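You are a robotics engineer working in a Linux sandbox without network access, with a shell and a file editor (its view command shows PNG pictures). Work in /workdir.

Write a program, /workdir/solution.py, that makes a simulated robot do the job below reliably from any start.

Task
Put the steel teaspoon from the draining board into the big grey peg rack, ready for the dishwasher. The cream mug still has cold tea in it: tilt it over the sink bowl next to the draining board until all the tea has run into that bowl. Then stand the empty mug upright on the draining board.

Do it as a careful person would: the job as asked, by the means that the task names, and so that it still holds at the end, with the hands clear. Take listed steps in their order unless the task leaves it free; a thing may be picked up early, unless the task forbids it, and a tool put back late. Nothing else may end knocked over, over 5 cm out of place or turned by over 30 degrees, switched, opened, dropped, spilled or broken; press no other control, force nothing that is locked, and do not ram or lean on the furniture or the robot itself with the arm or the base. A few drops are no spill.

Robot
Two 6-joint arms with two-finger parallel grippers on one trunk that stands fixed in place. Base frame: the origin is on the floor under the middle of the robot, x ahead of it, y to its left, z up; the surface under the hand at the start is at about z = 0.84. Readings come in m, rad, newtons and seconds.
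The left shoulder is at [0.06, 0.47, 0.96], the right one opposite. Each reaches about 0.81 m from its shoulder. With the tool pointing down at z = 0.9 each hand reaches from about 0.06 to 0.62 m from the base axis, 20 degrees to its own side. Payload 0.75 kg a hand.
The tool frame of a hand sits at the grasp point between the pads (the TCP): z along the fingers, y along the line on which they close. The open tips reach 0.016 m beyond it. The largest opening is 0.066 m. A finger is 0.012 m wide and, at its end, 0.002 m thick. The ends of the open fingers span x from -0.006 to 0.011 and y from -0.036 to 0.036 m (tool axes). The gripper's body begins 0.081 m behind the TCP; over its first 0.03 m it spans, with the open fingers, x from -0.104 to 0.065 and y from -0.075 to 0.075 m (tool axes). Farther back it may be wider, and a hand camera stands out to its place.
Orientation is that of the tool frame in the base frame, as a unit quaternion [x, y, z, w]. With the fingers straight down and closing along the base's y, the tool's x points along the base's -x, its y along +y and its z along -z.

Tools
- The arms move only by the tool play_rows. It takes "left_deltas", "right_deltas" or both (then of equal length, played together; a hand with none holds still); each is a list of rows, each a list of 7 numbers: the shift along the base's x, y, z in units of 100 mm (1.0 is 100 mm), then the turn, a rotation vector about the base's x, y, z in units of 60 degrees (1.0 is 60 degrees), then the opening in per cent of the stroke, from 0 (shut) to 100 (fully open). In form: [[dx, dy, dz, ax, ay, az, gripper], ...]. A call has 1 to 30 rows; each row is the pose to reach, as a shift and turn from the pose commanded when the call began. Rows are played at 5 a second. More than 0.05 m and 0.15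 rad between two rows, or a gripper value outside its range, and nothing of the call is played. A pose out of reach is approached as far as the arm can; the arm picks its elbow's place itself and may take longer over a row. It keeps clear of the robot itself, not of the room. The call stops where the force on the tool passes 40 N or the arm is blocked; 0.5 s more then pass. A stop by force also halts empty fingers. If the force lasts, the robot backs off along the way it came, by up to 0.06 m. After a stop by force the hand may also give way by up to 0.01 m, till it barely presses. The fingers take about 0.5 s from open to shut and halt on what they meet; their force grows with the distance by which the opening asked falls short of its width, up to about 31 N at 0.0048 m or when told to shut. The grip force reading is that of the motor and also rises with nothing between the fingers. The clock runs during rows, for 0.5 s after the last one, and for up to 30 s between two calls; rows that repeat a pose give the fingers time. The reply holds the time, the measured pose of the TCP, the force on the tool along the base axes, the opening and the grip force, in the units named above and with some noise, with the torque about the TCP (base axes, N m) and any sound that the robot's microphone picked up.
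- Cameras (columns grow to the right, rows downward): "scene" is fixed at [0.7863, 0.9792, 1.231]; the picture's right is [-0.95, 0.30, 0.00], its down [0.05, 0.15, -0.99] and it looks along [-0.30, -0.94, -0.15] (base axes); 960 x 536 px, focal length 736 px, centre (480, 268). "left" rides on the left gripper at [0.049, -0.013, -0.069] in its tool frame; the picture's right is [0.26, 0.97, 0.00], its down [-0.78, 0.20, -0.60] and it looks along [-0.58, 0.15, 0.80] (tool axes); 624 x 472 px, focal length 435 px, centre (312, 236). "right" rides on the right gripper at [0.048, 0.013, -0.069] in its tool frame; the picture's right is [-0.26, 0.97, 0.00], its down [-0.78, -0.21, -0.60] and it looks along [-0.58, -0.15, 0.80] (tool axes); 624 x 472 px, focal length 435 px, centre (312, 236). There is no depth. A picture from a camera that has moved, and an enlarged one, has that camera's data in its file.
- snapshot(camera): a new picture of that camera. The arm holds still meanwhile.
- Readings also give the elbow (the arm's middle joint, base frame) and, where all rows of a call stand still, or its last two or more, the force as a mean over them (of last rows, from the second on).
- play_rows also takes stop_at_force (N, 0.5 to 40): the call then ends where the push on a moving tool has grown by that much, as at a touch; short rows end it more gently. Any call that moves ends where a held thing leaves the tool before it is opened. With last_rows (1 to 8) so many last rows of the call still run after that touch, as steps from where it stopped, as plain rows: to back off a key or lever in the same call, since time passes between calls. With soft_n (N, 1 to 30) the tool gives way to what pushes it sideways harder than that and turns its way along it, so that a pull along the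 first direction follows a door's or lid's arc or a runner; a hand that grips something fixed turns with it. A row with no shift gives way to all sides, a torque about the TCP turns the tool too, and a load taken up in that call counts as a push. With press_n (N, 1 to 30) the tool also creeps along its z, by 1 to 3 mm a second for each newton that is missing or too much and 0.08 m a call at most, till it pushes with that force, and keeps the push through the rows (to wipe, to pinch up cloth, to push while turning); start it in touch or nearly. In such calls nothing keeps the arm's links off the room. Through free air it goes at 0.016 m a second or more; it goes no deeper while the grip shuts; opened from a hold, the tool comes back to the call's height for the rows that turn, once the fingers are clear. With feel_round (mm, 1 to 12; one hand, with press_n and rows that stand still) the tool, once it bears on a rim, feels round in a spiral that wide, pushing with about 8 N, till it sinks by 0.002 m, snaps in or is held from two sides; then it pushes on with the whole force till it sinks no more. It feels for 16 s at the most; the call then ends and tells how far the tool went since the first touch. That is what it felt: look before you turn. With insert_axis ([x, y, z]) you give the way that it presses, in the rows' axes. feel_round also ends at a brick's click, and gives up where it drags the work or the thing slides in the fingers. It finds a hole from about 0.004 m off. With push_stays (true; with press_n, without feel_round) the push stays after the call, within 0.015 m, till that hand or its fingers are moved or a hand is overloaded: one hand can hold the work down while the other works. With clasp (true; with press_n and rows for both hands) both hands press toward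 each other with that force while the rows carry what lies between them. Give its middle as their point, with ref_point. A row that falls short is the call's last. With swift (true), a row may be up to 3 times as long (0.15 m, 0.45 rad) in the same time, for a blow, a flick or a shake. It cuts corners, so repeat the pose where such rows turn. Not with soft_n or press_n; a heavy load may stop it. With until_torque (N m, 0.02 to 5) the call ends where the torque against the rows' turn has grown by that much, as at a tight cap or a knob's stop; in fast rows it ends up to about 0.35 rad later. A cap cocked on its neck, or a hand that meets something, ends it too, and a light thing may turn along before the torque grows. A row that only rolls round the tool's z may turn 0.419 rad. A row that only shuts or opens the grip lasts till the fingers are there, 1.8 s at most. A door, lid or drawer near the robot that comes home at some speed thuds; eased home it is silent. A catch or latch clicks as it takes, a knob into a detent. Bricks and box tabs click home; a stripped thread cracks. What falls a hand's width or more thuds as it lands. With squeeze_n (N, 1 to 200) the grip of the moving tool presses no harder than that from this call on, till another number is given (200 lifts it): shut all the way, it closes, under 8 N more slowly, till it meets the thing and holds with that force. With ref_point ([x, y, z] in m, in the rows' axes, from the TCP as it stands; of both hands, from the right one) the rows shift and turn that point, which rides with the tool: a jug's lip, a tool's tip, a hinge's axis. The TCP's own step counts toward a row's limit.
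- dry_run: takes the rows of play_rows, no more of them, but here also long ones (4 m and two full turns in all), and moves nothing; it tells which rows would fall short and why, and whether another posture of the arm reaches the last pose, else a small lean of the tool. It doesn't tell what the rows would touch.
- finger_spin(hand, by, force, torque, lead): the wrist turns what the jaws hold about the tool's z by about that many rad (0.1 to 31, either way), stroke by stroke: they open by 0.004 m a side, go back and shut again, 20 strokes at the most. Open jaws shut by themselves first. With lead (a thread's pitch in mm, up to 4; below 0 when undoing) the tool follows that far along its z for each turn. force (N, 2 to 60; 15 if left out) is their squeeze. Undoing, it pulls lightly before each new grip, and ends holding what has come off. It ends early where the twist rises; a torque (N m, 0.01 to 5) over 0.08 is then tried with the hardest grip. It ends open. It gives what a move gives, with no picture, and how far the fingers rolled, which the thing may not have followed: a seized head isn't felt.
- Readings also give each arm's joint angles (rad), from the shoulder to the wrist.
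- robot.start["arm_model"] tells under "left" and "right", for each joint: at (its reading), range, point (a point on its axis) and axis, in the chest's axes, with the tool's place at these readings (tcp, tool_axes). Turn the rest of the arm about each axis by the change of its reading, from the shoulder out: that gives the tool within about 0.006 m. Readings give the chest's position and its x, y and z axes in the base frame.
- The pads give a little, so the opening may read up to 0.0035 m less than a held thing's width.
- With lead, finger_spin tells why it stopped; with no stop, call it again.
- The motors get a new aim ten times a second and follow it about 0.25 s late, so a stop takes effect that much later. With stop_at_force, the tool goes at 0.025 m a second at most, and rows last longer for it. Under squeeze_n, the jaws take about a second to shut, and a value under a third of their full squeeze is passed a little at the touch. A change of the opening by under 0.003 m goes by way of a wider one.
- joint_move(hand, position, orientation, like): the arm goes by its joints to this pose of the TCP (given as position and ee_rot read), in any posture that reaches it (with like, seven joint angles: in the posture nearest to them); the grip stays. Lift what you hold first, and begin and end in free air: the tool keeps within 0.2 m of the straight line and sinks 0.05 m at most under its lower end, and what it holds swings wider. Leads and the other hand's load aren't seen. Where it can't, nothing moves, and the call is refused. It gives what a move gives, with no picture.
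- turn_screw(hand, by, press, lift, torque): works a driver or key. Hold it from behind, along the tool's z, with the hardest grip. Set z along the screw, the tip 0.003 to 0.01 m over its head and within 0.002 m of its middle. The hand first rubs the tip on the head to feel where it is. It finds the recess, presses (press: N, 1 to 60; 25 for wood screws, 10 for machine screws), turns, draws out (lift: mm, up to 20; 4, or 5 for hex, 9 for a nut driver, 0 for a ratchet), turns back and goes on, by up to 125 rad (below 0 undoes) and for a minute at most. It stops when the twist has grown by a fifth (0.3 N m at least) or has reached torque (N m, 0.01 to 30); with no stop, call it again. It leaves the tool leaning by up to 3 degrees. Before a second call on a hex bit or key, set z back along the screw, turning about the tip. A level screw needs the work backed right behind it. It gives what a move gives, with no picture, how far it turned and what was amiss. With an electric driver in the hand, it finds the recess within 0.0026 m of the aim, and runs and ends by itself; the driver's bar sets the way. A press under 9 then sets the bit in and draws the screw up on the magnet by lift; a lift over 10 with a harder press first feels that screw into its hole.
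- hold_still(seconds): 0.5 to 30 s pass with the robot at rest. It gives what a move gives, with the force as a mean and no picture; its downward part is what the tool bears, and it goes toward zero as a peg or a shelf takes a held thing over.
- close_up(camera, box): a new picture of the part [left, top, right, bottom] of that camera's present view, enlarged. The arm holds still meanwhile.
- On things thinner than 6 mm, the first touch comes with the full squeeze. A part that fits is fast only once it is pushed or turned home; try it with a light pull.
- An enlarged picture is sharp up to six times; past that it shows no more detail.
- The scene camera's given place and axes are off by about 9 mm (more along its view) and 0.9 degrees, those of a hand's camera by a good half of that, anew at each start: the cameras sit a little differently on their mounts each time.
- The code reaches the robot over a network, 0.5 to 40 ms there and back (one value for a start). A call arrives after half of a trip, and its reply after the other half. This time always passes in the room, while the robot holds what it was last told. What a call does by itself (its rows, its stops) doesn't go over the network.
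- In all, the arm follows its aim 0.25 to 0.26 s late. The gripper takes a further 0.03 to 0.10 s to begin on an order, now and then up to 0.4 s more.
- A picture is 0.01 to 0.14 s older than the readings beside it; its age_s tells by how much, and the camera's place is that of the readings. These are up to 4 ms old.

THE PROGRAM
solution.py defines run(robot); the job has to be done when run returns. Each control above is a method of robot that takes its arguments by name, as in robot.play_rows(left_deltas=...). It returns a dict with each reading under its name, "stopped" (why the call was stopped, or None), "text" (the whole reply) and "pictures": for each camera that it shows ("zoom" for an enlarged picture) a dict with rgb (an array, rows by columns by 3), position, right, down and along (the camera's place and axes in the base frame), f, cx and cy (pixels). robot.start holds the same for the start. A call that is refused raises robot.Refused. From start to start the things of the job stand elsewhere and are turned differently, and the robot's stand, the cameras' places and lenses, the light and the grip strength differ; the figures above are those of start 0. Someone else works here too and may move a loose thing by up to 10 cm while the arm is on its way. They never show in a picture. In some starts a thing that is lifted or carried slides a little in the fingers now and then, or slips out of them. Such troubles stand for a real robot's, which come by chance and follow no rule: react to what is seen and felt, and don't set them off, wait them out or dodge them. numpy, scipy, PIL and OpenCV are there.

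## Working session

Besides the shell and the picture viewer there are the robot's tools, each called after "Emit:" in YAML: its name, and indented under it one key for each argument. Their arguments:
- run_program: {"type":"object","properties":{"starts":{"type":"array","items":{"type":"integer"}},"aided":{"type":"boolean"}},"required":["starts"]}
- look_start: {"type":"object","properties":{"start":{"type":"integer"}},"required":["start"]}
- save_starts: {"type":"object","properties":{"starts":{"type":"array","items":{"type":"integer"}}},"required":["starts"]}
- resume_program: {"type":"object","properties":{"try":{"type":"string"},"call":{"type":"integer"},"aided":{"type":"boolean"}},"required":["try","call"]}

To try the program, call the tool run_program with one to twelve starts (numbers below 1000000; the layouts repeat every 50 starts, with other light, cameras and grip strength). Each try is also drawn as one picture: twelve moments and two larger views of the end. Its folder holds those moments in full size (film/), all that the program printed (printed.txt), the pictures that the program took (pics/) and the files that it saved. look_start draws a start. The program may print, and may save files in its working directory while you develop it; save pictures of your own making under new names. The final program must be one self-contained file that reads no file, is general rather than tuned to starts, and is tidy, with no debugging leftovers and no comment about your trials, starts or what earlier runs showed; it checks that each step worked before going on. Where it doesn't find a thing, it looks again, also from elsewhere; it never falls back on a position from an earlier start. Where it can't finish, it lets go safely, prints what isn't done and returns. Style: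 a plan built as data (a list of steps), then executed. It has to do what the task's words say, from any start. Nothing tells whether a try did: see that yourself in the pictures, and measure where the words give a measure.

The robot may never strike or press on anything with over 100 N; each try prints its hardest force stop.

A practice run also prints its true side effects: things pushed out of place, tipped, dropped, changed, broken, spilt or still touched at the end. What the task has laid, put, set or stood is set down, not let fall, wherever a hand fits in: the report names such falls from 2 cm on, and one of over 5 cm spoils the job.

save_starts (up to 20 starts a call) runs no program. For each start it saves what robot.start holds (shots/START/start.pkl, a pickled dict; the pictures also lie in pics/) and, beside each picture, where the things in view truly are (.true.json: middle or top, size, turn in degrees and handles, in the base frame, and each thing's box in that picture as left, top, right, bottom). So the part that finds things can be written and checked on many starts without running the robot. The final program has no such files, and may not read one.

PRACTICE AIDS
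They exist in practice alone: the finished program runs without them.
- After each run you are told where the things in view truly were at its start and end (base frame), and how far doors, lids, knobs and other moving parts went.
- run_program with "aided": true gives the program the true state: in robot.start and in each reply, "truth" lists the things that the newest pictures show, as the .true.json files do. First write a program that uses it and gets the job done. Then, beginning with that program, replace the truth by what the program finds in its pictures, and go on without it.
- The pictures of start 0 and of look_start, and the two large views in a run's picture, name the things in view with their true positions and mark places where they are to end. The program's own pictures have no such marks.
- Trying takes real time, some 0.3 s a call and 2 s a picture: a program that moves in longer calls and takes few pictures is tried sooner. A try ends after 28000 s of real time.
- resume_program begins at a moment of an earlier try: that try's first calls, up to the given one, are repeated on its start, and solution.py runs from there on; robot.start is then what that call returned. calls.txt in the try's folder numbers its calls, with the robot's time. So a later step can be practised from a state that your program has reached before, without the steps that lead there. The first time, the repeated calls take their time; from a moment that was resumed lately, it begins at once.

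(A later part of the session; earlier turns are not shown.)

```bash
cd /workdir && ls -la src dev | head -100 && cat dev/build.sh && wc -l src/*.py && grep -n "Slipped" src/*.py
```

```text
dev:
total 17920
drwxr-xr-x 5 agent agent     4096 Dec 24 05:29 .
drwxr-xr-x 9 agent agent     4096 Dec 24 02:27 ..
-rw-r--r-- 1 agent agent     3486 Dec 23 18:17 base.py
-rwxr-xr-x 1 agent agent      121 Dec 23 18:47 build.sh
-rw-r--r-- 1 agent agent    37435 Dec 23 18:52 cal.pkl
-rw-r--r-- 1 agent agent     2445 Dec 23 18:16 cam.py
-rw-r--r-- 1 agent agent      948 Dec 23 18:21 common.py
-rw-r--r-- 1 agent agent     2524 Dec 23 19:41 common_exp.py
-rw-r--r-- 1 agent agent     2410 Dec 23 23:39 d10.py
-rw-r--r-- 1 agent agent      890 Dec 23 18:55 e1.py
-rw-r--r-- 1 agent agent     5696 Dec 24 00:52 e10.py
-rw-r--r-- 1 agent agent     3286 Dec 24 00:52 e10_.py
-rw-r--r-- 1 agent agent      601 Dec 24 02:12 e11.py
-rw-r--r-- 1 agent agent     1970 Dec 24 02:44 e12.py
-rw-r--r-- 1 agent agent     1702 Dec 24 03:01 e13.py
-rw-r--r-- 1 agent agent     1506 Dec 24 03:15 e14.py
-rw-r--r-- 1 agent agent     1255 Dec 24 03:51 e15.py
-rw-r--r-- 1 agent agent      282 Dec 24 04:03 e16.py
-rw-r--r-- 1 agent agent     1054 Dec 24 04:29 e17.py
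-rw-r--r-- 1 agent agent     2075 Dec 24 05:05 e18.py
-rw-r--r-- 1 agent agent     3743 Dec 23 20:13 e2.py
-rw-r--r-- 1 agent agent     1333 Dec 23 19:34 e3.py
-rw-r--r-- 1 agent agent     1737 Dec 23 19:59 e4.py
-rw-r--r-- 1 agent agent     3230 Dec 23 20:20 e5.py
-rw-r--r-- 1 agent agent     2468 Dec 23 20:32 e6.py
-rw-r--r-- 1 agent agent     2660 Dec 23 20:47 e6b.py
-rw-r--r-- 1 agent agent     1612 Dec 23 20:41 e7.py
-rw-r--r-- 1 agent agent     4565 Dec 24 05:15 e8.py
-rw-r--r-- 1 agent agent     1448 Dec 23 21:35 e9.py
-rw-r--r-- 1 agent agent   178759 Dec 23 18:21 f_004_start0.png
-rw-r--r-- 1 agent agent   180429 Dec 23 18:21 f_004_start1.png
-rw-r--r-- 1 agent agent   162708 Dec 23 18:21 f_004_start19.png
-rw-r--r-- 1 agent agent   169703 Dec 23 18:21 f_004_start9.png
-rw-r--r-- 1 agent agent     2331 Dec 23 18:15 kin.py
-rw-r--r-- 1 agent agent      899 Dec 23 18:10 lay.py
-rw-r--r-- 1 agent agent     3084 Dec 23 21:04 load.py
-rw-r--r-- 1 agent agent  1993558 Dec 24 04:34 m1.png
-rw-r--r-- 1 agent agent  1624357 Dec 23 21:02 m2.png
-rw-r--r-- 1 agent agent     1062 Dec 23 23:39 mk10.py
-rw-r--r-- 1 agent agent      723 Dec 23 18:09 mont.py
-rw-r--r-- 1 agent agent 13576936 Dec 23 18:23 poses.pkl
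-rw-r--r-- 1 agent agent     5063 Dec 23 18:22 rackfit.py
drwxr-xr-x 2 agent agent     4096 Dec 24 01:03 src_027
drwxr-xr-x 2 agent agent     4096 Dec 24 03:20 src_035
drwxr-xr-x 2 agent agent     4096 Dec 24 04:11 src_042
-rw-r--r-- 1 agent agent      552 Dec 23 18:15 t1.py
-rw-r--r-- 1 agent agent      478 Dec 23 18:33 t10.py
-rw-r--r-- 1 agent agent      391 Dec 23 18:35 t11.py
-rw-r--r-- 1 agent agent     2076 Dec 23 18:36 t12.py
-rw-r--r-- 1 agent agent     1100 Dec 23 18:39 t13.py
-rw-r--r-- 1 agent agent      919 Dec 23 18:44 t14.py
-rw-r--r-- 1 agent agent     2206 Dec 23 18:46 t15.py
-rw-r--r-- 1 agent agent      875 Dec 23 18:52 t16.py
-rw-r--r-- 1 agent agent      603 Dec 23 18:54 t17.py
-rw-r--r-- 1 agent agent      650 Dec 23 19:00 t18.py
-rw-r--r-- 1 agent agent      876 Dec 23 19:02 t19.py
-rw-r--r-- 1 agent agent      992 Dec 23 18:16 t2.py
-rw-r--r-- 1 agent agent     1438 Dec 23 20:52 t20.py
-rw-r--r-- 1 agent agent      733 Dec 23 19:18 t21.py
-rw-r--r-- 1 agent agent      703 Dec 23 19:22 t22.py
-rw-r--r-- 1 agent agent      696 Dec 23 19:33 t23.py
-rw-r--r-- 1 agent agent     2005 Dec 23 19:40 t24.py
-rw-r--r-- 1 agent agent      336 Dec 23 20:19 t25.py
-rw-r--r-- 1 agent agent      352 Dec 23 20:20 t26.py
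-rw-r--r-- 1 agent agent      597 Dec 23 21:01 t27.py
-rw-r--r-- 1 agent agent      372 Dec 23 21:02 t28.py
-rw-r--r-- 1 agent agent      507 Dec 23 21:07 t29.py
-rw-r--r-- 1 agent agent      729 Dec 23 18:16 t3.py
-rw-r--r-- 1 agent agent      706 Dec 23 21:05 t30.py
-rw-r--r-- 1 agent agent      924 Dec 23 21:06 t31.py
-rw-r--r-- 1 agent agent      919 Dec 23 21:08 t32.py
-rw-r--r-- 1 agent agent      466 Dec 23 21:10 t33.py
-rw-r--r-- 1 agent agent     1877 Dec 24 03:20 t34.py
-rw-r--r-- 1 agent agent      374 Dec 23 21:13 t35.py
-rw-r--r-- 1 agent agent      568 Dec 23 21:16 t36.py
-rw-r--r-- 1 agent agent      866 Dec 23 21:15 t37.py
-rw-r--r-- 1 agent agent      495 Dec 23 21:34 t38.py
-rw-r--r-- 1 agent agent      663 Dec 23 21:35 t39.py
-rw-r--r-- 1 agent agent      677 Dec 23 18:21 t4.py
-rw-r--r-- 1 agent agent      703 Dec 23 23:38 t40.py
-rw-r--r-- 1 agent agent     1518 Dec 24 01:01 t41.py
-rw-r--r-- 1 agent agent      478 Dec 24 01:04 t42.py
-rw-r--r-- 1 agent agent      299 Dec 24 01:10 t43.py
-rw-r--r-- 1 agent agent      450 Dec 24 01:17 t44.py
-rw-r--r-- 1 agent agent      716 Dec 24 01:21 t45.py
-rw-r--r-- 1 agent agent     1121 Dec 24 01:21 t46.py
-rw-r--r-- 1 agent agent      344 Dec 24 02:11 t47.py
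-rw-r--r-- 1 agent agent      484 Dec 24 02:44 t48.py
-rw-r--r-- 1 agent agent      690 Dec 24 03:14 t49.py
-rw-r--r-- 1 agent agent      597 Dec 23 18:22 t5.py
-rw-r--r-- 1 agent agent      705 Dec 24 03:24 t50.py
-rw-r--r-- 1 agent agent      406 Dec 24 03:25 t51.py
-rw-r--r-- 1 agent agent      270 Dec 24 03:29 t52.py
-rw-r--r-- 1 agent agent      872 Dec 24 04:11 t53.py
-rw-r--r-- 1 agent agent      780 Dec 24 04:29 t54.py
-rw-r--r-- 1 agent agent     1614 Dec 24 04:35 t55.py
-rw-r--r-- 1 agent agent      907 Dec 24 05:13 t56.py
-rw-r--r-- 1 agent agent      913 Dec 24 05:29 t57.py
#!/bin/bash
cd /workdir; cat src/[a-y]_*.py dev/common_exp.py dev/$1.py > solution.py; python3 -m py_compile solution.py
  183 src/a_geometry.py
  139 src/b_pictures.py
  118 src/c_rack.py
   76 src/d_shapes.py
  206 src/f_finding.py
  240 src/h_hand.py
  241 src/k_planning.py
   83 src/m_survey.py
  262 src/s_steps.py
 1548 total
src/a_geometry.py:33:class Slipped(Trouble):
src/h_hand.py:110:                raise Slipped(why)
src/h_hand.py:117:            raise Slipped("the fingers are empty")
src/s_steps.py:159:        raise Slipped("the mug has slid in the fingers")
```

```bash
cd /workdir && cat src/a_geometry.py src/b_pictures.py src/c_rack.py
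```

```text
"""Rack the teaspoon, pour the tea into the sink and stand the mug on the draining board.

The right hand does the job. Its motor readings are a few degrees off, so it first calibrates
itself on the lattice of the peg rack. Everything else is then measured by fitting shapes to
the hand camera's pictures. Poses are 4 x 4 matrices in the calibrated base frame (m, rad).
"""
import collections
import contextlib
import copy
import dataclasses
import functools
import itertools
import operator
from collections import namedtuple

import cv2
import numpy as np
from scipy.fft import fft2, ifft2, next_fast_len
from scipy.ndimage import gaussian_filter, map_coordinates
from scipy.optimize import least_squares
from scipy.spatial.transform import Rotation

BOARD_Z = 0.84
UP = np.array([0.0, 0.0, 1.0])
rad = np.radians
first = operator.itemgetter(0)


class Trouble(Exception):
    """A step did not work out."""


class Slipped(Trouble):
    """The held thing left the fingers."""


# ---------------------------------------------------------------- geometry

def pose(position=(0, 0, 0), rotation=np.eye(3)):
    T = np.eye(4)
    T[:3, :3], T[:3, 3] = rotation, position
    return T


def shift(x=0.0, y=0.0, z=0.0):
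    return pose((x, y, z))


def turn(axis, angle):
    """Rotation about the x, y or z axis."""
    i, j = {"x": (1, 2), "y": (2, 0), "z": (0, 1)}[axis]
    T = np.eye(4)
    T[i, i] = T[j, j] = np.cos(angle)
    T[j, i], T[i, j] = np.sin(angle), -np.sin(angle)
    return T


def twist(six):
    """Pose from a rotation vector followed by a shift."""
    return pose(six[3:], Rotation.from_rotvec(six[:3]).as_matrix())


def difference(A, B):
    """Rotation vector and shift that lead from B to A, in base axes."""
    return np.r_[Rotation.from_matrix(A[:3, :3] @ B[:3, :3].T).as_rotvec(), A[:3, 3] - B[:3, 3]]


def nudged(T, six):
    """T turned about its own origin and shifted, both in base axes."""
    return pose(T[:3, 3] + six[3:], Rotation.from_rotvec(six[:3]).as_matrix() @ T[:3, :3])


def apply(T, points):
    return np.asarray(points, float) @ T[:3, :3].T + T[:3, 3]


inv = np.linalg.inv
DOWN = turn("y", np.pi)


def lifted(T, height):
    return shift(z=height) @ T


def swung(T, pivot, angle):
    """T turned about the upright through a point."""
    return shift(*pivot) @ turn("z", angle) @ shift(*-pivot) @ T


def flat(x, y, yaw=0.0, z=0.0):
    return shift(x, y, z) @ turn("z", yaw)


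def yaw_of(T):
    return np.arctan2(T[1, 0], T[0, 0])


def wrapped(angle):
    return (angle + np.pi) % (2 * np.pi) - np.pi


def tool_pose(position, heading=0.0, lean=0.0, roll=0.0):
    """Fingers down, then leaned toward the heading and rolled about their own axis."""
    return shift(*position) @ turn("z", heading) @ turn("y", -lean) @ DOWN @ turn("z", roll)


def line(A, B, step=0.02, angle=0.08):
    """Poses from A (left out) straight to B."""
    d = difference(B, A)
    n = int(np.ceil(max(np.linalg.norm(d[3:]) / step, np.linalg.norm(d[:3]) / angle, 1)))
    return [nudged(A, d * k / n) for k in range(1, n + 1)]


def unit(v):
    return v / np.maximum(np.linalg.norm(v, axis=-1, keepdims=True), 1e-9)


Load = namedtuple("Load", "mass centre")  # kg, in the tool's frame
NO_LOAD = Load(0.0, np.zeros(3))
ARM_MASSES = (0.83, 0.8, 0.37)  # kg, lumped at the elbow, the wrist and the tool


class Kinematics:
    """Closed-form model of one arm: waist, shoulder, elbow and a three-axis wrist."""

    def __init__(self, start, side):
        model = start["arm_model"][side]
        joints = [k for k, axis in enumerate(model["axis"]) if any(axis)]
        at, points = np.array(model["at"])[joints], np.array(model["point"])[joints]
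        self.limits = np.array(model["range"])[joints]
        self.shoulder = points[1] + start["chest position"]
        upper, fore = points[2] - points[1], points[4] - points[2]
        self.upper, self.fore = np.linalg.norm(upper), np.linalg.norm(fore)
        self.hand = np.linalg.norm(model["tcp"] - points[4])
        slope = [np.arctan2(np.hypot(*v[:2]), v[2]) for v in (upper, fore)]
        self.zero = np.array([0, slope[0] - at[1], slope[1] - slope[0] - at[2], 0, 0, 0])

    def frames(self, q):
        """Poses of the elbow, the wrist and the tool."""
        q = q + self.zero
        elbow = shift(*self.shoulder) @ turn("z", q[0]) @ turn("y", q[1]) @ shift(z=self.upper)
        wrist = elbow @ turn("y", q[2]) @ shift(z=self.fore)
        tool = wrist @ turn("z", q[3]) @ turn("y", q[4]) @ turn("z", q[5]) @ shift(z=self.hand)
        return elbow, wrist, tool

    def forward(self, q):
        return self.frames(q)[2]

    def places(self, q, load):
        """Positions of the elbow, the wrist, the tool and the load."""
        frames = self.frames(q)
        return np.array([*(T[:3, 3] for T in frames), apply(frames[2], load.centre)])

    def levers(self, places):
        """How far those places lie out from the shoulder, in the arm's upright plane."""
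        out = places[..., :2] - self.shoulder[:2]
        return (out * unit(out[..., 1:2, :])).sum(-1)

    def bearing(self, point):
        return np.arctan2(*(point - self.shoulder)[1::-1])

    def inverse(self, T):
        """Joint angles; the elbow is straight where T is too far away."""
        w = T[:3, 3] - self.hand * T[:3, 2] - self.shoulder
        bend = np.arccos(np.clip((w @ w - self.upper ** 2 - self.fore ** 2)
                                 / (2 * self.upper * self.fore), -1, 1))
        waist = np.arctan2(w[1], w[0])
        slope = (np.arctan2(np.hypot(*w[:2]), w[2])
                 - np.arctan2(self.fore * np.sin(bend), self.upper + self.fore * np.cos(bend)))
        M = (turn("z", waist) @ turn("y", slope + bend)).T @ T
        return np.array([waist, slope, bend, np.arctan2(M[1, 2], M[0, 2]),
                         np.arccos(np.clip(M[2, 2], -1, 1)),
                         np.arctan2(M[2, 1], -M[2, 0])]) - self.zero

    def bend(self, q):
        return q[2] + self.zero[2]

    def slack(self, q):
        """How far the nearest joint is from its end or from a singular posture (rad)."""
        return min((q - self.limits[:, 0]).min(), (self.limits[:, 1] - q).min(),
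                   self.bend(q) - 0.15, q[4] - 0.2)


# ---------------------------------------------------------------- pictures

# Sections of a finger: (z along the tool, half width along x, inner face, outer face).
FINGER = np.array([(0.016, 0.006, 0.000, 0.002), (-0.013, 0.0165, 0.002, 0.0155),
                   (-0.029, 0.022, 0.004, 0.023), (-0.048, 0.028, 0.005, 0.026),
                   (-0.075, 0.020, 0.007, 0.026)])
FINGER_X = 0.003  # the fingers' middle line lies this far along the tool's x


def finger_corners(gap, side, sections=FINGER):
    return np.array([(FINGER_X + sx * half, side * (gap / 2 + face), z)
                     for z, half, *faces in sections for face in faces for sx in (-1, 1)])


def sample(image, uv):
    """The image at sub-pixel places; uv may have any shape."""
    at = uv.reshape(-1, 2).astype(np.float32)
    count = len(at)
    at = np.resize(at if count else np.zeros((1, 2), np.float32), (count // 1024 + 1, 1024, 2))
    values = cv2.remap(image, at, None, cv2.INTER_LINEAR, borderMode=cv2.BORDER_REPLICATE)
    return values.reshape(-1, *image.shape[2:])[:count].reshape(uv.shape[:-1] + image.shape[2:])


def gradient(image, blur=0.8):
    image = cv2.GaussianBlur(image, (0, 0), blur)
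    return np.dstack([cv2.Sobel(image, -1, 1, 0), cv2.Sobel(image, -1, 0, 1)]) / 8


class View:
    """A picture with its pinhole camera."""

    def __init__(self, picture):
        self.rgb = np.ascontiguousarray(picture["rgb"], np.uint8)
        self.grey = cv2.cvtColor(self.rgb, cv2.COLOR_RGB2GRAY).astype(np.float32)
        self.shade = np.log(self.grey + 40)
        axes = np.array([picture[k] for k in ("right", "down", "along")], float).T
        self.T = self.given = pose(picture["position"], Rotation.from_matrix(axes).as_matrix())
        self.f, self.centre = picture["f"], np.array([picture["cx"], picture["cy"]]) - 0.5
        self.free = np.zeros(self.grey.shape, np.uint8)
        self.free[4:-4, 4:-4] = 1

    @property
    def eye(self):
        return self.T[:3, 3]

    def yellowness(self):
        """How yellow each pixel is, and how bright its green."""
        r, g, b = cv2.GaussianBlur(self.rgb.astype(np.float32), (0, 0), 1).transpose(2, 0, 1)
        return (np.minimum(r, g) - b) / (g + 30), g

    def at(self, T):
        moved = copy.copy(self)
        moved.T = T
        return moved

    def project(self, points):
        local = (np.asarray(points, float) - self.eye) @ self.T[:3, :3]
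        return local[..., :2] / np.maximum(local[..., 2:], 1e-3) * self.f + self.centre

    def rays(self, uv):
        """Directions of pixels in the camera's own axes."""
        return np.concatenate([(uv - self.centre) / self.f, np.ones_like(uv[..., :1])], -1)

    def on_plane(self, uv, z):
        d = self.rays(np.asarray(uv, float)) @ self.T[:3, :3].T
        return self.eye + d * (z - self.eye[2]) / np.minimum(d[..., 2:], -1e-3)

    def shows(self, uv):
        return sample(self.free, uv) > 0

    def shows_points(self, points):
        return self.shows(self.project(points))

    def hull(self, points):
        """Mask of the convex body with these corners."""
        mask, points = np.zeros_like(self.free), points[(points - self.eye) @ self.T[:3, 2] > 0.005]
        uv = np.clip(self.project(points), -2e4, 2e4).astype(np.int32)
        return cv2.fillConvexPoly(mask, cv2.convexHull(uv), 1) if len(uv) else mask

    def without(self, *bodies):
        """The view with all that lies behind these convex bodies hidden."""
        rest = copy.copy(self)
        rest.free = self.free * (cv2.dilate(sum(map(self.hull, bodies)), np.ones((15, 15))) == 0)
        return rest

    def without_fingers(self, tool, gap):
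        return self.without(*(apply(tool, finger_corners(gap, side, FINGER[:4])) for side in (-1, 1)))

    def normals(self, points, tangents):
        """Pixels of an outline and the directions to its left."""
        uv = self.project(points)
        along = unit(self.project(points + 1e-3 * tangents) - uv)
        return uv, along[..., ::-1] * (1, -1)


def find_edges(image, uv, normals, reach):
    """The steepest rise along each normal within reach (pixels): its place and its height."""
    steps = np.arange(-reach - 1, reach + 1.01, 0.5)
    along = normals[:, ::-1] * (1, -1)
    profile = np.mean([sample(image, (uv + k * along)[:, None] + steps[:, None] * normals[:, None])
                       for k in (-1, 0, 1)], axis=0)
    rise, steps = profile[:, 2:] - profile[:, :-2], steps[1:-1]
    best = (rise * np.exp(-0.5 * (steps / reach) ** 2))[:, 1:-1].argmax(1) + 1
    a, b, c = (rise[np.arange(len(uv)), best + k] for k in (-1, 0, 1))
    offset = steps[best] + np.clip(0.25 * (a - c) / np.minimum(a - 2 * b + c, -1e-6), -0.5, 0.5)
    return uv + offset[:, None] * normals, np.where((b >= a) & (b >= c), b, 0)


def squared_up(view):
    """The view, turned so that the most straight edges run along the base axes."""
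    found = cv2.createLineSegmentDetector().detect(view.grey.astype(np.uint8))[0]
    ends = np.zeros((0, 2, 2)) if found is None else found.reshape(-1, 2, 2).astype(float)
    length = np.linalg.norm(ends[:, 1] - ends[:, 0], axis=1)
    longest = np.argsort(-length)[:min(500, (length > 14).sum())]
    if len(longest) < 30:
        return view
    ends, length = ends[longest], length[longest]
    tips, middle = view.rays(ends[:, 0]), view.rays(ends.mean(1))
    planes = unit(np.cross(tips, middle)) @ view.T[:3, :3].T
    tilts, yaws = rad(np.arange(-9, 9.1, 1.5)), rad(np.arange(-45, 45, 1.5))
    turns = Rotation.from_euler("xyz", list(itertools.product(tilts, tilts, yaws)))
    votes = np.concatenate([
        np.exp(-(np.abs(planes @ chunk.transpose(0, 2, 1)).min(-1) / rad(1.2)) ** 2) @ length
        for chunk in np.array_split(turns.as_matrix(), 20)])
    vector = turns[int(votes.argmax())].as_rotvec()

    def misses(vector):
        lines = np.cross(middle[:, None], nudged(view.T, np.r_[vector, 0, 0, 0])[:3, :3])
        return view.f * np.einsum("nkj,nj->nk", lines, tips) / np.hypot(*lines[..., :2].T).T

    for tolerance in rad([2, 1.2, 0.8]):
        miss = np.abs(misses(vector))
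        rows = np.flatnonzero(miss.min(1) < tolerance * length / 2 + 0.3)
        axes = miss[rows].argmin(1)
        vector = least_squares(lambda v: misses(v)[rows, axes], vector, loss="cauchy",
                               f_scale=0.3).x
    return view.at(nudged(view.T, np.r_[vector, 0, 0, 0]))


# ---------------------------------------------------------------- the peg rack

RACK_HALF, RIM_OUTER, RIM_INNER = 0.25, 0.247, 0.2387
RACK_FLOOR, PEG_TOP, RIM_TOP = BOARD_Z + 0.012, BOARD_Z + 0.082, BOARD_Z + 0.101
BAR_PITCH, BAR_WIDTH, PEG_PITCH, LAST_PEG = 0.025, 0.005, 0.05, 0.2


def rack_outline():
    """Edges of the bright tops of the floor's bars and of the rim, in the rack's frame."""
    spots = (np.arange(-9, 9)[:, None] + (0.35, 0.65)).ravel() * BAR_PITCH
    rim = np.arange(-0.215, 0.216, 0.005)
    rows = [(bar * BAR_PITCH + side * BAR_WIDTH / 2, y, RACK_FLOOR, -side)
            for bar in range(-8, 9) for side in (-1, 1) for y in spots]
    rows += [(side * edge, y, RIM_TOP, side * inward)
             for edge, inward in ((RIM_OUTER, -1), (RIM_INNER, 1)) for side in (-1, 1) for y in rim]
    rows = np.array(rows)
    points, tangents = rows[:, :3], np.cross(rows[:, 3:] * (1, 0, 0), UP)
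    quarter = turn("z", np.pi / 2)
    return np.r_[points, apply(quarter, points)], np.r_[tangents, apply(quarter, tangents)]


RACK_POINTS, RACK_TANGENTS = rack_outline()
ON_RIM = RACK_POINTS[:, 2] > PEG_TOP


def rack_corner(rack):
    """A point in the rack's near left corner."""
    return apply(rack, (0.05 - RACK_HALF, RACK_HALF - 0.05, 0.9))


def peg_distance(xy):
    nearest = np.clip(np.round(xy / PEG_PITCH) * PEG_PITCH, -LAST_PEG, LAST_PEG)
    return np.linalg.norm(xy - nearest, axis=-1)


def rack_in_sight(view):
    """Which points of the rack's outline a view (in the rack's frame) shows."""
    seen = view.shows_points(RACK_POINTS)
    floor = np.flatnonzero(seen & ~ON_RIM)
    foot = RACK_POINTS[floor, :2]
    slope = (view.eye[:2] - foot) / (view.eye[2] - RACK_FLOOR)
    heights = np.linspace(0, PEG_TOP - RACK_FLOOR, 16)[:, None, None]
    seen[floor] = ((np.abs(foot + slope * (RIM_TOP - RACK_FLOOR)).max(1) < RIM_INNER - 0.004)
                   & (peg_distance(foot + slope * heights).min(0) > 0.0065))
    return seen


def rack_support(view, slopes, seen, shifts=np.zeros((1, 3))):
    """How well the picture bears out each seen point, for each shift of the camera.

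    The bars are brighter than what lies under them; the rim may be brighter or darker.
    """
    uv, normals = view.normals(RACK_POINTS[seen] - shifts[:, None], RACK_TANGENTS[seen])
    support = np.tanh((sample(slopes, uv) * normals).sum(-1) / 6)
    return np.where(ON_RIM[seen], np.abs(support), support)


def lock_on_lattice(view, slopes):
    """Shift a view until the floor's bars fit, no matter which bar is which."""
    seen = rack_in_sight(view) & ~ON_RIM
    steps = np.arange(-BAR_PITCH / 2, BAR_PITCH / 2, 0.001)
    options = []
    for rise in np.arange(-0.02, 0.021, 0.002):
        total, best = 0, rise * UP
        for axis in (0, 1):
            shifts = rise * UP + np.outer(steps, np.eye(3)[axis])
            bars = seen & (np.abs(RACK_TANGENTS[:, axis]) < 0.5)
            score = rack_support(view, slopes, bars, shifts).sum(1)
            total, best[axis] = total + score.max(), steps[score.argmax()]
        options.append((total, best))
    return view.at(shift(*max(options, key=first)[1]) @ view.T)


def refine_on_rack(view, part=True):
    """The view fitted to the rack's edges, and the share of them that fit."""
    share = 0.0
    for reach in (4, 3, 2, 1.5):
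        seen = rack_in_sight(view) & part
        if seen.sum() < 120:
            return view, 0.0
        points = RACK_POINTS[seen]
        uv, normals = view.normals(points, RACK_TANGENTS[seen])
        edges, rise = find_edges(view.grey, uv, normals, reach)

        def misses(six):
            moved = view.at(nudged(view.T, six))
            return ((moved.project(points) - edges) * normals).sum(1) * (rise > 4)

        fit = least_squares(misses, np.zeros(6), loss="cauchy", f_scale=0.2 * reach)
        view = view.at(nudged(view.T, fit.x))
        share = np.mean((np.abs(fit.fun) < 0.7) & (rise > 4))
    return view, share


def sight_rack(view, rack=None):
    """The camera's pose in the rack's frame, or None; rack is where the rack was last seen."""
    slopes = gradient(view.grey)
    if rack is None:
        local, bars = squared_up(view), 11
        ahead = local.on_plane(local.centre, RACK_FLOOR)
        local = local.at(shift(-ahead[0] - 0.05, -ahead[1]) @ local.T)
    else:
        local, bars = squared_up(view.at(inv(rack) @ view.T)), 2
    local, _ = refine_on_rack(lock_on_lattice(local, slopes), ~ON_RIM)

    def score(option):
        seen = rack_in_sight(option)
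        rim = ON_RIM[seen]
        return (rack_support(option, slopes, seen)[0] - np.where(rim, 0.4, 0.2)) @ np.where(rim, 3, 1)

    steps = np.arange(-bars, bars + 1) * BAR_PITCH
    local = max((local.at(shift(x, y) @ local.T) for x in steps for y in steps), key=score)
    local, share = refine_on_rack(local)
    seen = rack_in_sight(local) & ON_RIM
    borne_out = np.abs(RACK_TANGENTS[seen][rack_support(local, slopes, seen)[0] > 0.4]).sum(0)
    return local.T if share > 0.55 and borne_out[:2].min() > 15 else None
```

```bash
cd /workdir && cat src/d_shapes.py src/f_finding.py
```

```text
# ---------------------------------------------------------------- shapes of the things

# Each thing has a frame on the floor below it. The mug's x points to its handle and the spoon's
# to its bowl. The sink's frame lies where its near edges meet, with the bowl at x, y > 0.
MUG_OUTER, MUG_INNER, MUG_TOP = 0.039, 0.0345, BOARD_Z + 0.095
MUG_HANDLE = np.array([(MUG_OUTER, -0.008, BOARD_Z + 0.018), (0.078, 0.008, BOARD_Z + 0.083)])
MUG_MASS, TEA_MASS, MUG_CENTRE = 0.3, 0.085, (0.003, 0, BOARD_Z + 0.042)
SINK_SIZE, SINK_ROUNDING, SINK_Z = 0.5, 0.077, BOARD_Z - 0.002
BOARD_END = -0.03  # where the draining board ends, in the sink's frame
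SPOON_X = np.array([-0.068, -0.066, -0.05, -0.03, -0.01, 0.01, 0.018, 0.025])
SPOON_HALF = np.array([0.002, 0.0043, 0.0043, 0.0038, 0.003, 0.0024, 0.0026, 0.004])
SPOON_Z = BOARD_Z + np.array([0.001, 0.001, 0.003, 0.0055, 0.009, 0.012, 0.012, 0.011])
BOWL_X, BOWL_AXES, BOWL_Z = 0.047, np.array([0.0225, 0.0145]), BOARD_Z + 0.01


def ring(radii, z, count=36):
    """Points round an ellipse, anticlockwise."""
    angles = np.arange(count) * 2 * np.pi / count
    return np.c_[radii * np.c_[np.cos(angles), np.sin(angles)], np.full(count, z)]


def box_points(low, high, step=0.012):
    """Points on the faces of a box."""
    ticks = [np.linspace(a, b, int((b - a) / step) + 2) for a, b in zip(low, high)]
    grid = np.stack(np.meshgrid(*ticks), -1).reshape(-1, 3)
    return grid[(np.isclose(grid, low) | np.isclose(grid, high)).any(1)]


def box_distance(points, low, high):
    beyond = np.maximum(low - points, points - high)
    return np.linalg.norm(np.maximum(beyond, 0), axis=-1) + np.minimum(beyond.max(-1), 0)


RACK_BOX = np.array([(-RACK_HALF, -RACK_HALF, BOARD_Z), (RACK_HALF, RACK_HALF, RIM_TOP)])
RACK_CORNERS = box_points(*RACK_BOX, 0.04)
MUG_POINTS = np.concatenate([ring(MUG_OUTER, BOARD_Z), ring(MUG_OUTER, MUG_TOP),
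                             box_points(*MUG_HANDLE, 0.03)])
SPOON_POINTS = np.concatenate([np.c_[SPOON_X, 0 * SPOON_X, SPOON_Z],
                               ring(BOWL_AXES, BOWL_Z, 12) + (BOWL_X, 0, 0),
                               ring(BOWL_AXES / 2, BOARD_Z + 0.002, 6) + (BOWL_X, 0, 0)])
# The gripper behind its fingers: rail, hand camera, second camera, motor.
BODY_POINTS = np.concatenate([box_points(*box) for box in (
    [(-0.025, -0.077, -0.1), (0.03, 0.077, -0.08)], [(0.03, 0, -0.097), (0.066, 0.026, -0.067)],
    [(-0.115, -0.023, -0.137), (-0.04, 0.023, -0.09)], [(-0.035, -0.035, -0.22), (0.035, 0.035, -0.1)])])
FINGER_SLICES = np.array([np.interp(np.arange(-0.016, 0.076, 0.004), -FINGER[:, 0], column)
                          for column in FINGER.T]).T
TIPS = shift(-FINGER_X, 0, -FINGER[0, 0])  # from the point between the fingertips to the tool


@functools.lru_cache(64)
def finger_points(gap):
    corners = [finger_corners(gap, side, FINGER_SLICES) for side in (-1, 1)]
    return np.concatenate([points * (share, 1, 1) + (FINGER_X * (1 - share), 0, 0)
                           for points in corners for share in (1, 0.6, 0.2)])


def hand_points(gap):
    return np.r_[finger_points(gap), BODY_POINTS]


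def distance_to_rack(points, rack):
    return box_distance(apply(inv(rack), points), *RACK_BOX).min()


def distance_to_sink(points, sink):
    """For each point, as seen from above; negative over the bowl."""
    return box_distance(apply(inv(sink), points)[:, :2], SINK_ROUNDING, SINK_SIZE - SINK_ROUNDING) - SINK_ROUNDING


def distance_to_mug(points, mug):
    local = apply(inv(mug), points)
    wall = box_distance(np.c_[np.hypot(*local[:, :2].T), local[:, 2]], np.array([MUG_INNER, 0]),
                        np.array([MUG_OUTER, MUG_TOP]))
    return min(wall.min(), box_distance(local, *MUG_HANDLE).min())


# ---------------------------------------------------------------- finding things in pictures

PIXEL = 0.001


class Chart:
    """A level patch of a frame, on which pictures are redrawn as if seen from straight above.

    A field is an array on the chart. A template is a thing's points with a weight for each.
    """

    def __init__(self, frame, low, high, z):
        self.frame, self.z = frame @ shift(*low), frame[2, 3] + z
        x, y = np.meshgrid(*(np.arange(0, b - a, PIXEL) for a, b in zip(low, high)))
        self.points = apply(self.frame, np.dstack([x, y, np.full_like(x, z)]))

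    def draw(self, view, image):
        return sample(image, view.project(self.points))

    def edges(self, view):
        """Edges as complex numbers of size up to 1, their angle twice that of their normal."""
        slope = gradient(self.draw(view, view.shade), 0.6) @ (1, 1j)
        return slope ** 2 / (np.abs(slope) ** 2 + 0.05 ** 2) * self.draw(view, view.free)

    def glitter(self, view):
        """Fine detail that does not run along the chart's y, as the board's ribs do."""
        detail = np.abs(cv2.Laplacian(cv2.GaussianBlur(view.shade, (0, 0), 0.7), -1))
        detail = self.draw(view, cv2.GaussianBlur(detail, (0, 0), 1))
        across = gradient(self.draw(view, view.shade), 0.5)[..., 1]
        return np.tanh((detail / 0.06) ** 2) * np.tanh((across / 0.03) ** 2) * self.draw(view, view.free)

    def cream(self, view):
        """Up to 1 where the view is yellower than the steel around."""
        yellow, g = view.yellowness()
        steel = np.percentile(np.append(yellow[(view.free > 0) & (g > 50) & (g < 245)], 0), 30)
        return self.draw(view, np.clip((yellow - steel - 0.03) / 0.09, 0, 1) * (g > 45) * view.free)

    def warmth(self, view):
        """Up to 1 where the view is warmer in tone than the neighbouring cells of the rack's floor."""
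        r, g, b = cv2.GaussianBlur(view.rgb.astype(np.float32), (0, 0), 1.2).transpose(2, 0, 1)
        warm, cell = self.draw(view, (r - b) / (g + 30)), round(BAR_PITCH / PIXEL)
        usual = np.median([np.roll(warm, step, (0, 1)) for step in itertools.product((-cell, 0, cell), repeat=2)], 0)
        return np.clip((warm - usual) / 0.03, 0, 1) * self.draw(view, view.free)

    def search(self, clues, yaws):
        """The pose at which templates best match fields; a clue is a template and each view's field."""
        reach = int(max(np.abs(points[:, :2]).max() for (points, _), _ in clues) * 1.2 / PIXEL)
        shape = [next_fast_len(size + reach) for size in self.points.shape[:2]]
        spectra = [fft2(gaussian_filter(sum(fields), 1).astype(np.complex64), shape) for _, fields in clues]
        options = []
        for yaw in yaws:
            total = 0
            for ((points, weights), _), spectrum in zip(clues, spectra):
                kernel = np.zeros_like(spectrum)
                x, y = np.round(apply(turn("z", yaw), points)[:, :2] / PIXEL).astype(int).T
                np.add.at(kernel, (y, x), turned(weights, yaw))
                total = total + spectrum * fft2(kernel).conj()
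            total = ifft2(total).real[:len(self.points), :len(self.points[0])]
            y, x = np.unravel_index(total.argmax(), total.shape)
            options.append((total[y, x], self.frame @ flat(x * PIXEL, y * PIXEL, yaw)))
        return max(options, key=first)[1]

    def match(self, views, clues, T):
        """How well the clues bear out a pose, allowing for the heights of the templates' points."""
        total, back = 0, inv(self.frame)
        for (points, weights), fields in clues:
            for view, field in zip(views, fields):
                xy = apply(back, view.on_plane(view.project(apply(T, points)), self.z))[:, :2]
                values = map_coordinates(field, xy.T[::-1] / PIXEL, order=1)
                total += np.vdot(turned(weights, yaw_of(back @ T)), values).real
        return total

    def fit(self, views, clues, yaws):
        """The best pose, and its match for each full sight of the thing."""
        T = climb(functools.partial(self.match, views, clues), self.search(clues, yaws), len(yaws) > 1)
        points = apply(T, clues[0][0][0])
        sights = sum(view.shows_points(points).mean() for view in views)
        return T, self.match(views, clues, T) / max(sights, 0.8)


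def turned(weights, yaw):
    return weights * np.exp(2j * yaw) if np.iscomplexobj(weights) else weights


def climb(score, T, turning):
    """The nearby pose on the same level with the highest score."""
    best = score(T)
    for step in (0.002, 0.001, 0.0005):
        moves = [flat(*sign * step * move) for move in np.diag([1, 1, 15])[:2 + turning] for sign in (-1, 1)]
        for _ in range(8):
            value, moved = max(((score(T @ move), T @ move) for move in moves), key=first)
            if value <= best:
                break
            best, T = value, moved
    return T


def along(corners, step=0.002):
    """Evenly spaced points on a line through these corners, and the normals to its right."""
    length = np.r_[0, np.cumsum(np.linalg.norm(np.diff(corners, axis=0), axis=1))]
    points = np.array([np.interp(np.arange(0, length[-1], step), length, c) for c in corners.T]).T
    return (points[1:] + points[:-1]) / 2, unit(np.cross(np.diff(points, axis=0), UP))


def edge_template(points, normals):
    return points, (normals @ (1, 1j, 0)) ** 2 / len(points)


def area_template(inside, outside):
    return np.r_[inside, outside], np.r_[np.full(len(inside), 1 / len(inside)),
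                                         np.full(len(outside), -1 / len(outside))]


def spoon_templates():
    bowl = np.roll(ring(BOWL_AXES, BOWL_Z), 18, 0)[3:-2]
    points, normals = along(np.concatenate([np.c_[SPOON_X, -SPOON_HALF, SPOON_Z], bowl + (BOWL_X, 0, 0),
                                            np.c_[SPOON_X, SPOON_HALF, SPOON_Z][::-1]]))
    inside = [points - 0.0005 * normals, points - 0.002 * normals]
    inside += [ring(BOWL_AXES * share, BOWL_Z - 0.004, int(110 * share)) + (BOWL_X, 0, 0)
               for share in (0.2, 0.45, 0.7)]
    outside = [points + gap * normals for gap in (0.003, 0.005)]
    return edge_template(points, normals), area_template(np.concatenate(inside), np.concatenate(outside))


SPOON_EDGE, SPOON_AREA = spoon_templates()
RIM_EDGE = edge_template(ring(MUG_OUTER, MUG_TOP - 0.001, 90), ring(1, 0, 90))
RIM_AREA = area_template(*(np.concatenate([ring(radius, MUG_TOP, 72) for radius in radii])
                           for radii in ((0.035, 0.0375), (0.0405, 0.043))))
HANDLE_ARC = np.array([(0.045, 0, 0.08), (0.052, 0, 0.081), (0.06, 0, 0.079), (0.066, 0, 0.074),
                       (0.071, 0, 0.066), (0.074, 0, 0.055)]) + BOARD_Z * UP
HANDLE_AREA = area_template(*(np.concatenate([HANDLE_ARC + (0, y, 0) for y in sides])
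                              for sides in ((-0.004, 0, 0.004), (-0.016, -0.011, 0.011, 0.016))))
HANDLE_EDGE = edge_template(*along(np.r_[HANDLE_ARC - (0, 0.0065, 0.002), HANDLE_ARC[::-1] + (0, 0.0065, -0.002)]))
SINK_LINE = np.concatenate([[(0, 0.12, SINK_Z)], ring(SINK_ROUNDING, SINK_Z)[18:28]
                            + (SINK_ROUNDING, SINK_ROUNDING, 0), [(0.17, 0, SINK_Z)]])
SINK_EDGE = edge_template(*along(SINK_LINE))


# Each finder gives a pose and its trust in it, 1 or more where that will do.

def find_sink(views, scene):
    chart = Chart(flat(*rack_corner(scene.rack)[:2]), (-0.2, 0.06), (0.27, 0.43), SINK_Z)
    T, match = chart.fit(views, [(SINK_EDGE, [chart.edges(view) for view in views])], [0])
    return T, match / 0.5


def find_mug(views, scene):
    chart = Chart(scene.sink, (-0.08, -0.22), (0.4, 0.08), MUG_TOP)
    cream, edges = [chart.cream(view) for view in views], [0.5 * chart.edges(view) for view in views]
    T, match = chart.fit(views, [(RIM_AREA, cream), (RIM_EDGE, edges)], [0])
    turns = [T @ turn("z", yaw) for yaw in rad(np.arange(0, 360, 2))]
    handle = [chart.match(views, [(HANDLE_AREA, cream), (HANDLE_EDGE, edges)], T) for T in turns]
    best = np.argmax(handle)
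    lead = handle[best] - np.roll(handle, -best)[10:-10].max()
    return turns[best], min(match / 0.62, 0.8 + lead)


def find_spoon(views, scene):
    chart = Chart(scene.sink, (-0.06, -0.22), (0.36, 0.03), BOARD_Z + 0.007)
    clues = [(SPOON_EDGE, [0.4 * chart.edges(view) for view in views]),
             (SPOON_AREA, [chart.glitter(view) for view in views])]
    T, match = chart.fit(views, clues, rad(np.arange(0, 360, 4)))
    return T, match / 0.45


def find_racked_spoon(views, scene):
    chart = Chart(lifted(scene.rack, RACK_FLOOR - BOARD_Z), (-0.205, -0.205), (0.205, 0.205), BOARD_Z + 0.002)
    clues = [(SPOON_AREA, [chart.warmth(view) for view in views])]
    T, match = chart.fit(views, clues, rad(np.arange(0, 360, 4)))
    return T, match / 0.42


def spoon_in_place(view, spoon):
    """Whether a close view shows edges along the spoon's outline."""
    chart = Chart(spoon, (-0.09, -0.04), (0.09, 0.04), BOARD_Z + 0.007)
    clues = [(SPOON_EDGE, [chart.edges(view)])]
    match = max(chart.match([view], clues, spoon @ shift(y=y)) for y in np.linspace(-0.004, 0.004, 9))
    return match >= 0.2 * view.shows_points(apply(spoon, SPOON_EDGE[0])).mean()


def mug_in_place(view, mug):
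    """Whether a close view turns from cream to grey across the mug's outline."""
    a, b, c, d = (view.hull(apply(mug, np.r_[ring(MUG_OUTER + more, BOARD_Z), ring(MUG_OUTER + more, MUG_TOP + more)]))
                  for more in (-0.009, -0.002, 0.004, 0.011))
    yellow, free = view.yellowness()[0], view.without(apply(mug, box_points(*MUG_HANDLE))).free
    inside, outside = yellow[b * view.free > a], yellow[d * free > c]
    return min(len(inside), len(outside)) < 300 or np.percentile(inside, 35) > np.percentile(outside, 75) + 0.03


def rack_in_place(view, rack):
    """Whether the bars of the rack's floor show where they should."""
    local = view.at(inv(rack) @ view.T)
    seen = rack_in_sight(local) & ~ON_RIM
    shifts = 0.001 * np.array(list(itertools.product(range(-3, 4), range(-3, 4), (-2, 0, 2))))
    return seen.sum() < 20 or rack_support(local, gradient(view.grey), seen, shifts).mean(1).max() > 0.5


def find_slide(view, mug):
    """How far a held mug has slid down from this pose; its rim shows bright against its inside."""
    rim = ring(MUG_INNER, MUG_TOP, 90)
    rim = rim[unit(rim[:, :2]) @ unit(apply(inv(mug), view.eye)[:2]) > 0.85]
    slides = np.arange(-0.015, 0.065, 0.001)
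    shades = sample(view.shade, view.project(apply(mug, rim - slides[:, None, None] * UP))).mean(1)
    return slides[2 + (shades[4:] - shades[:-4]).argmax()]
```

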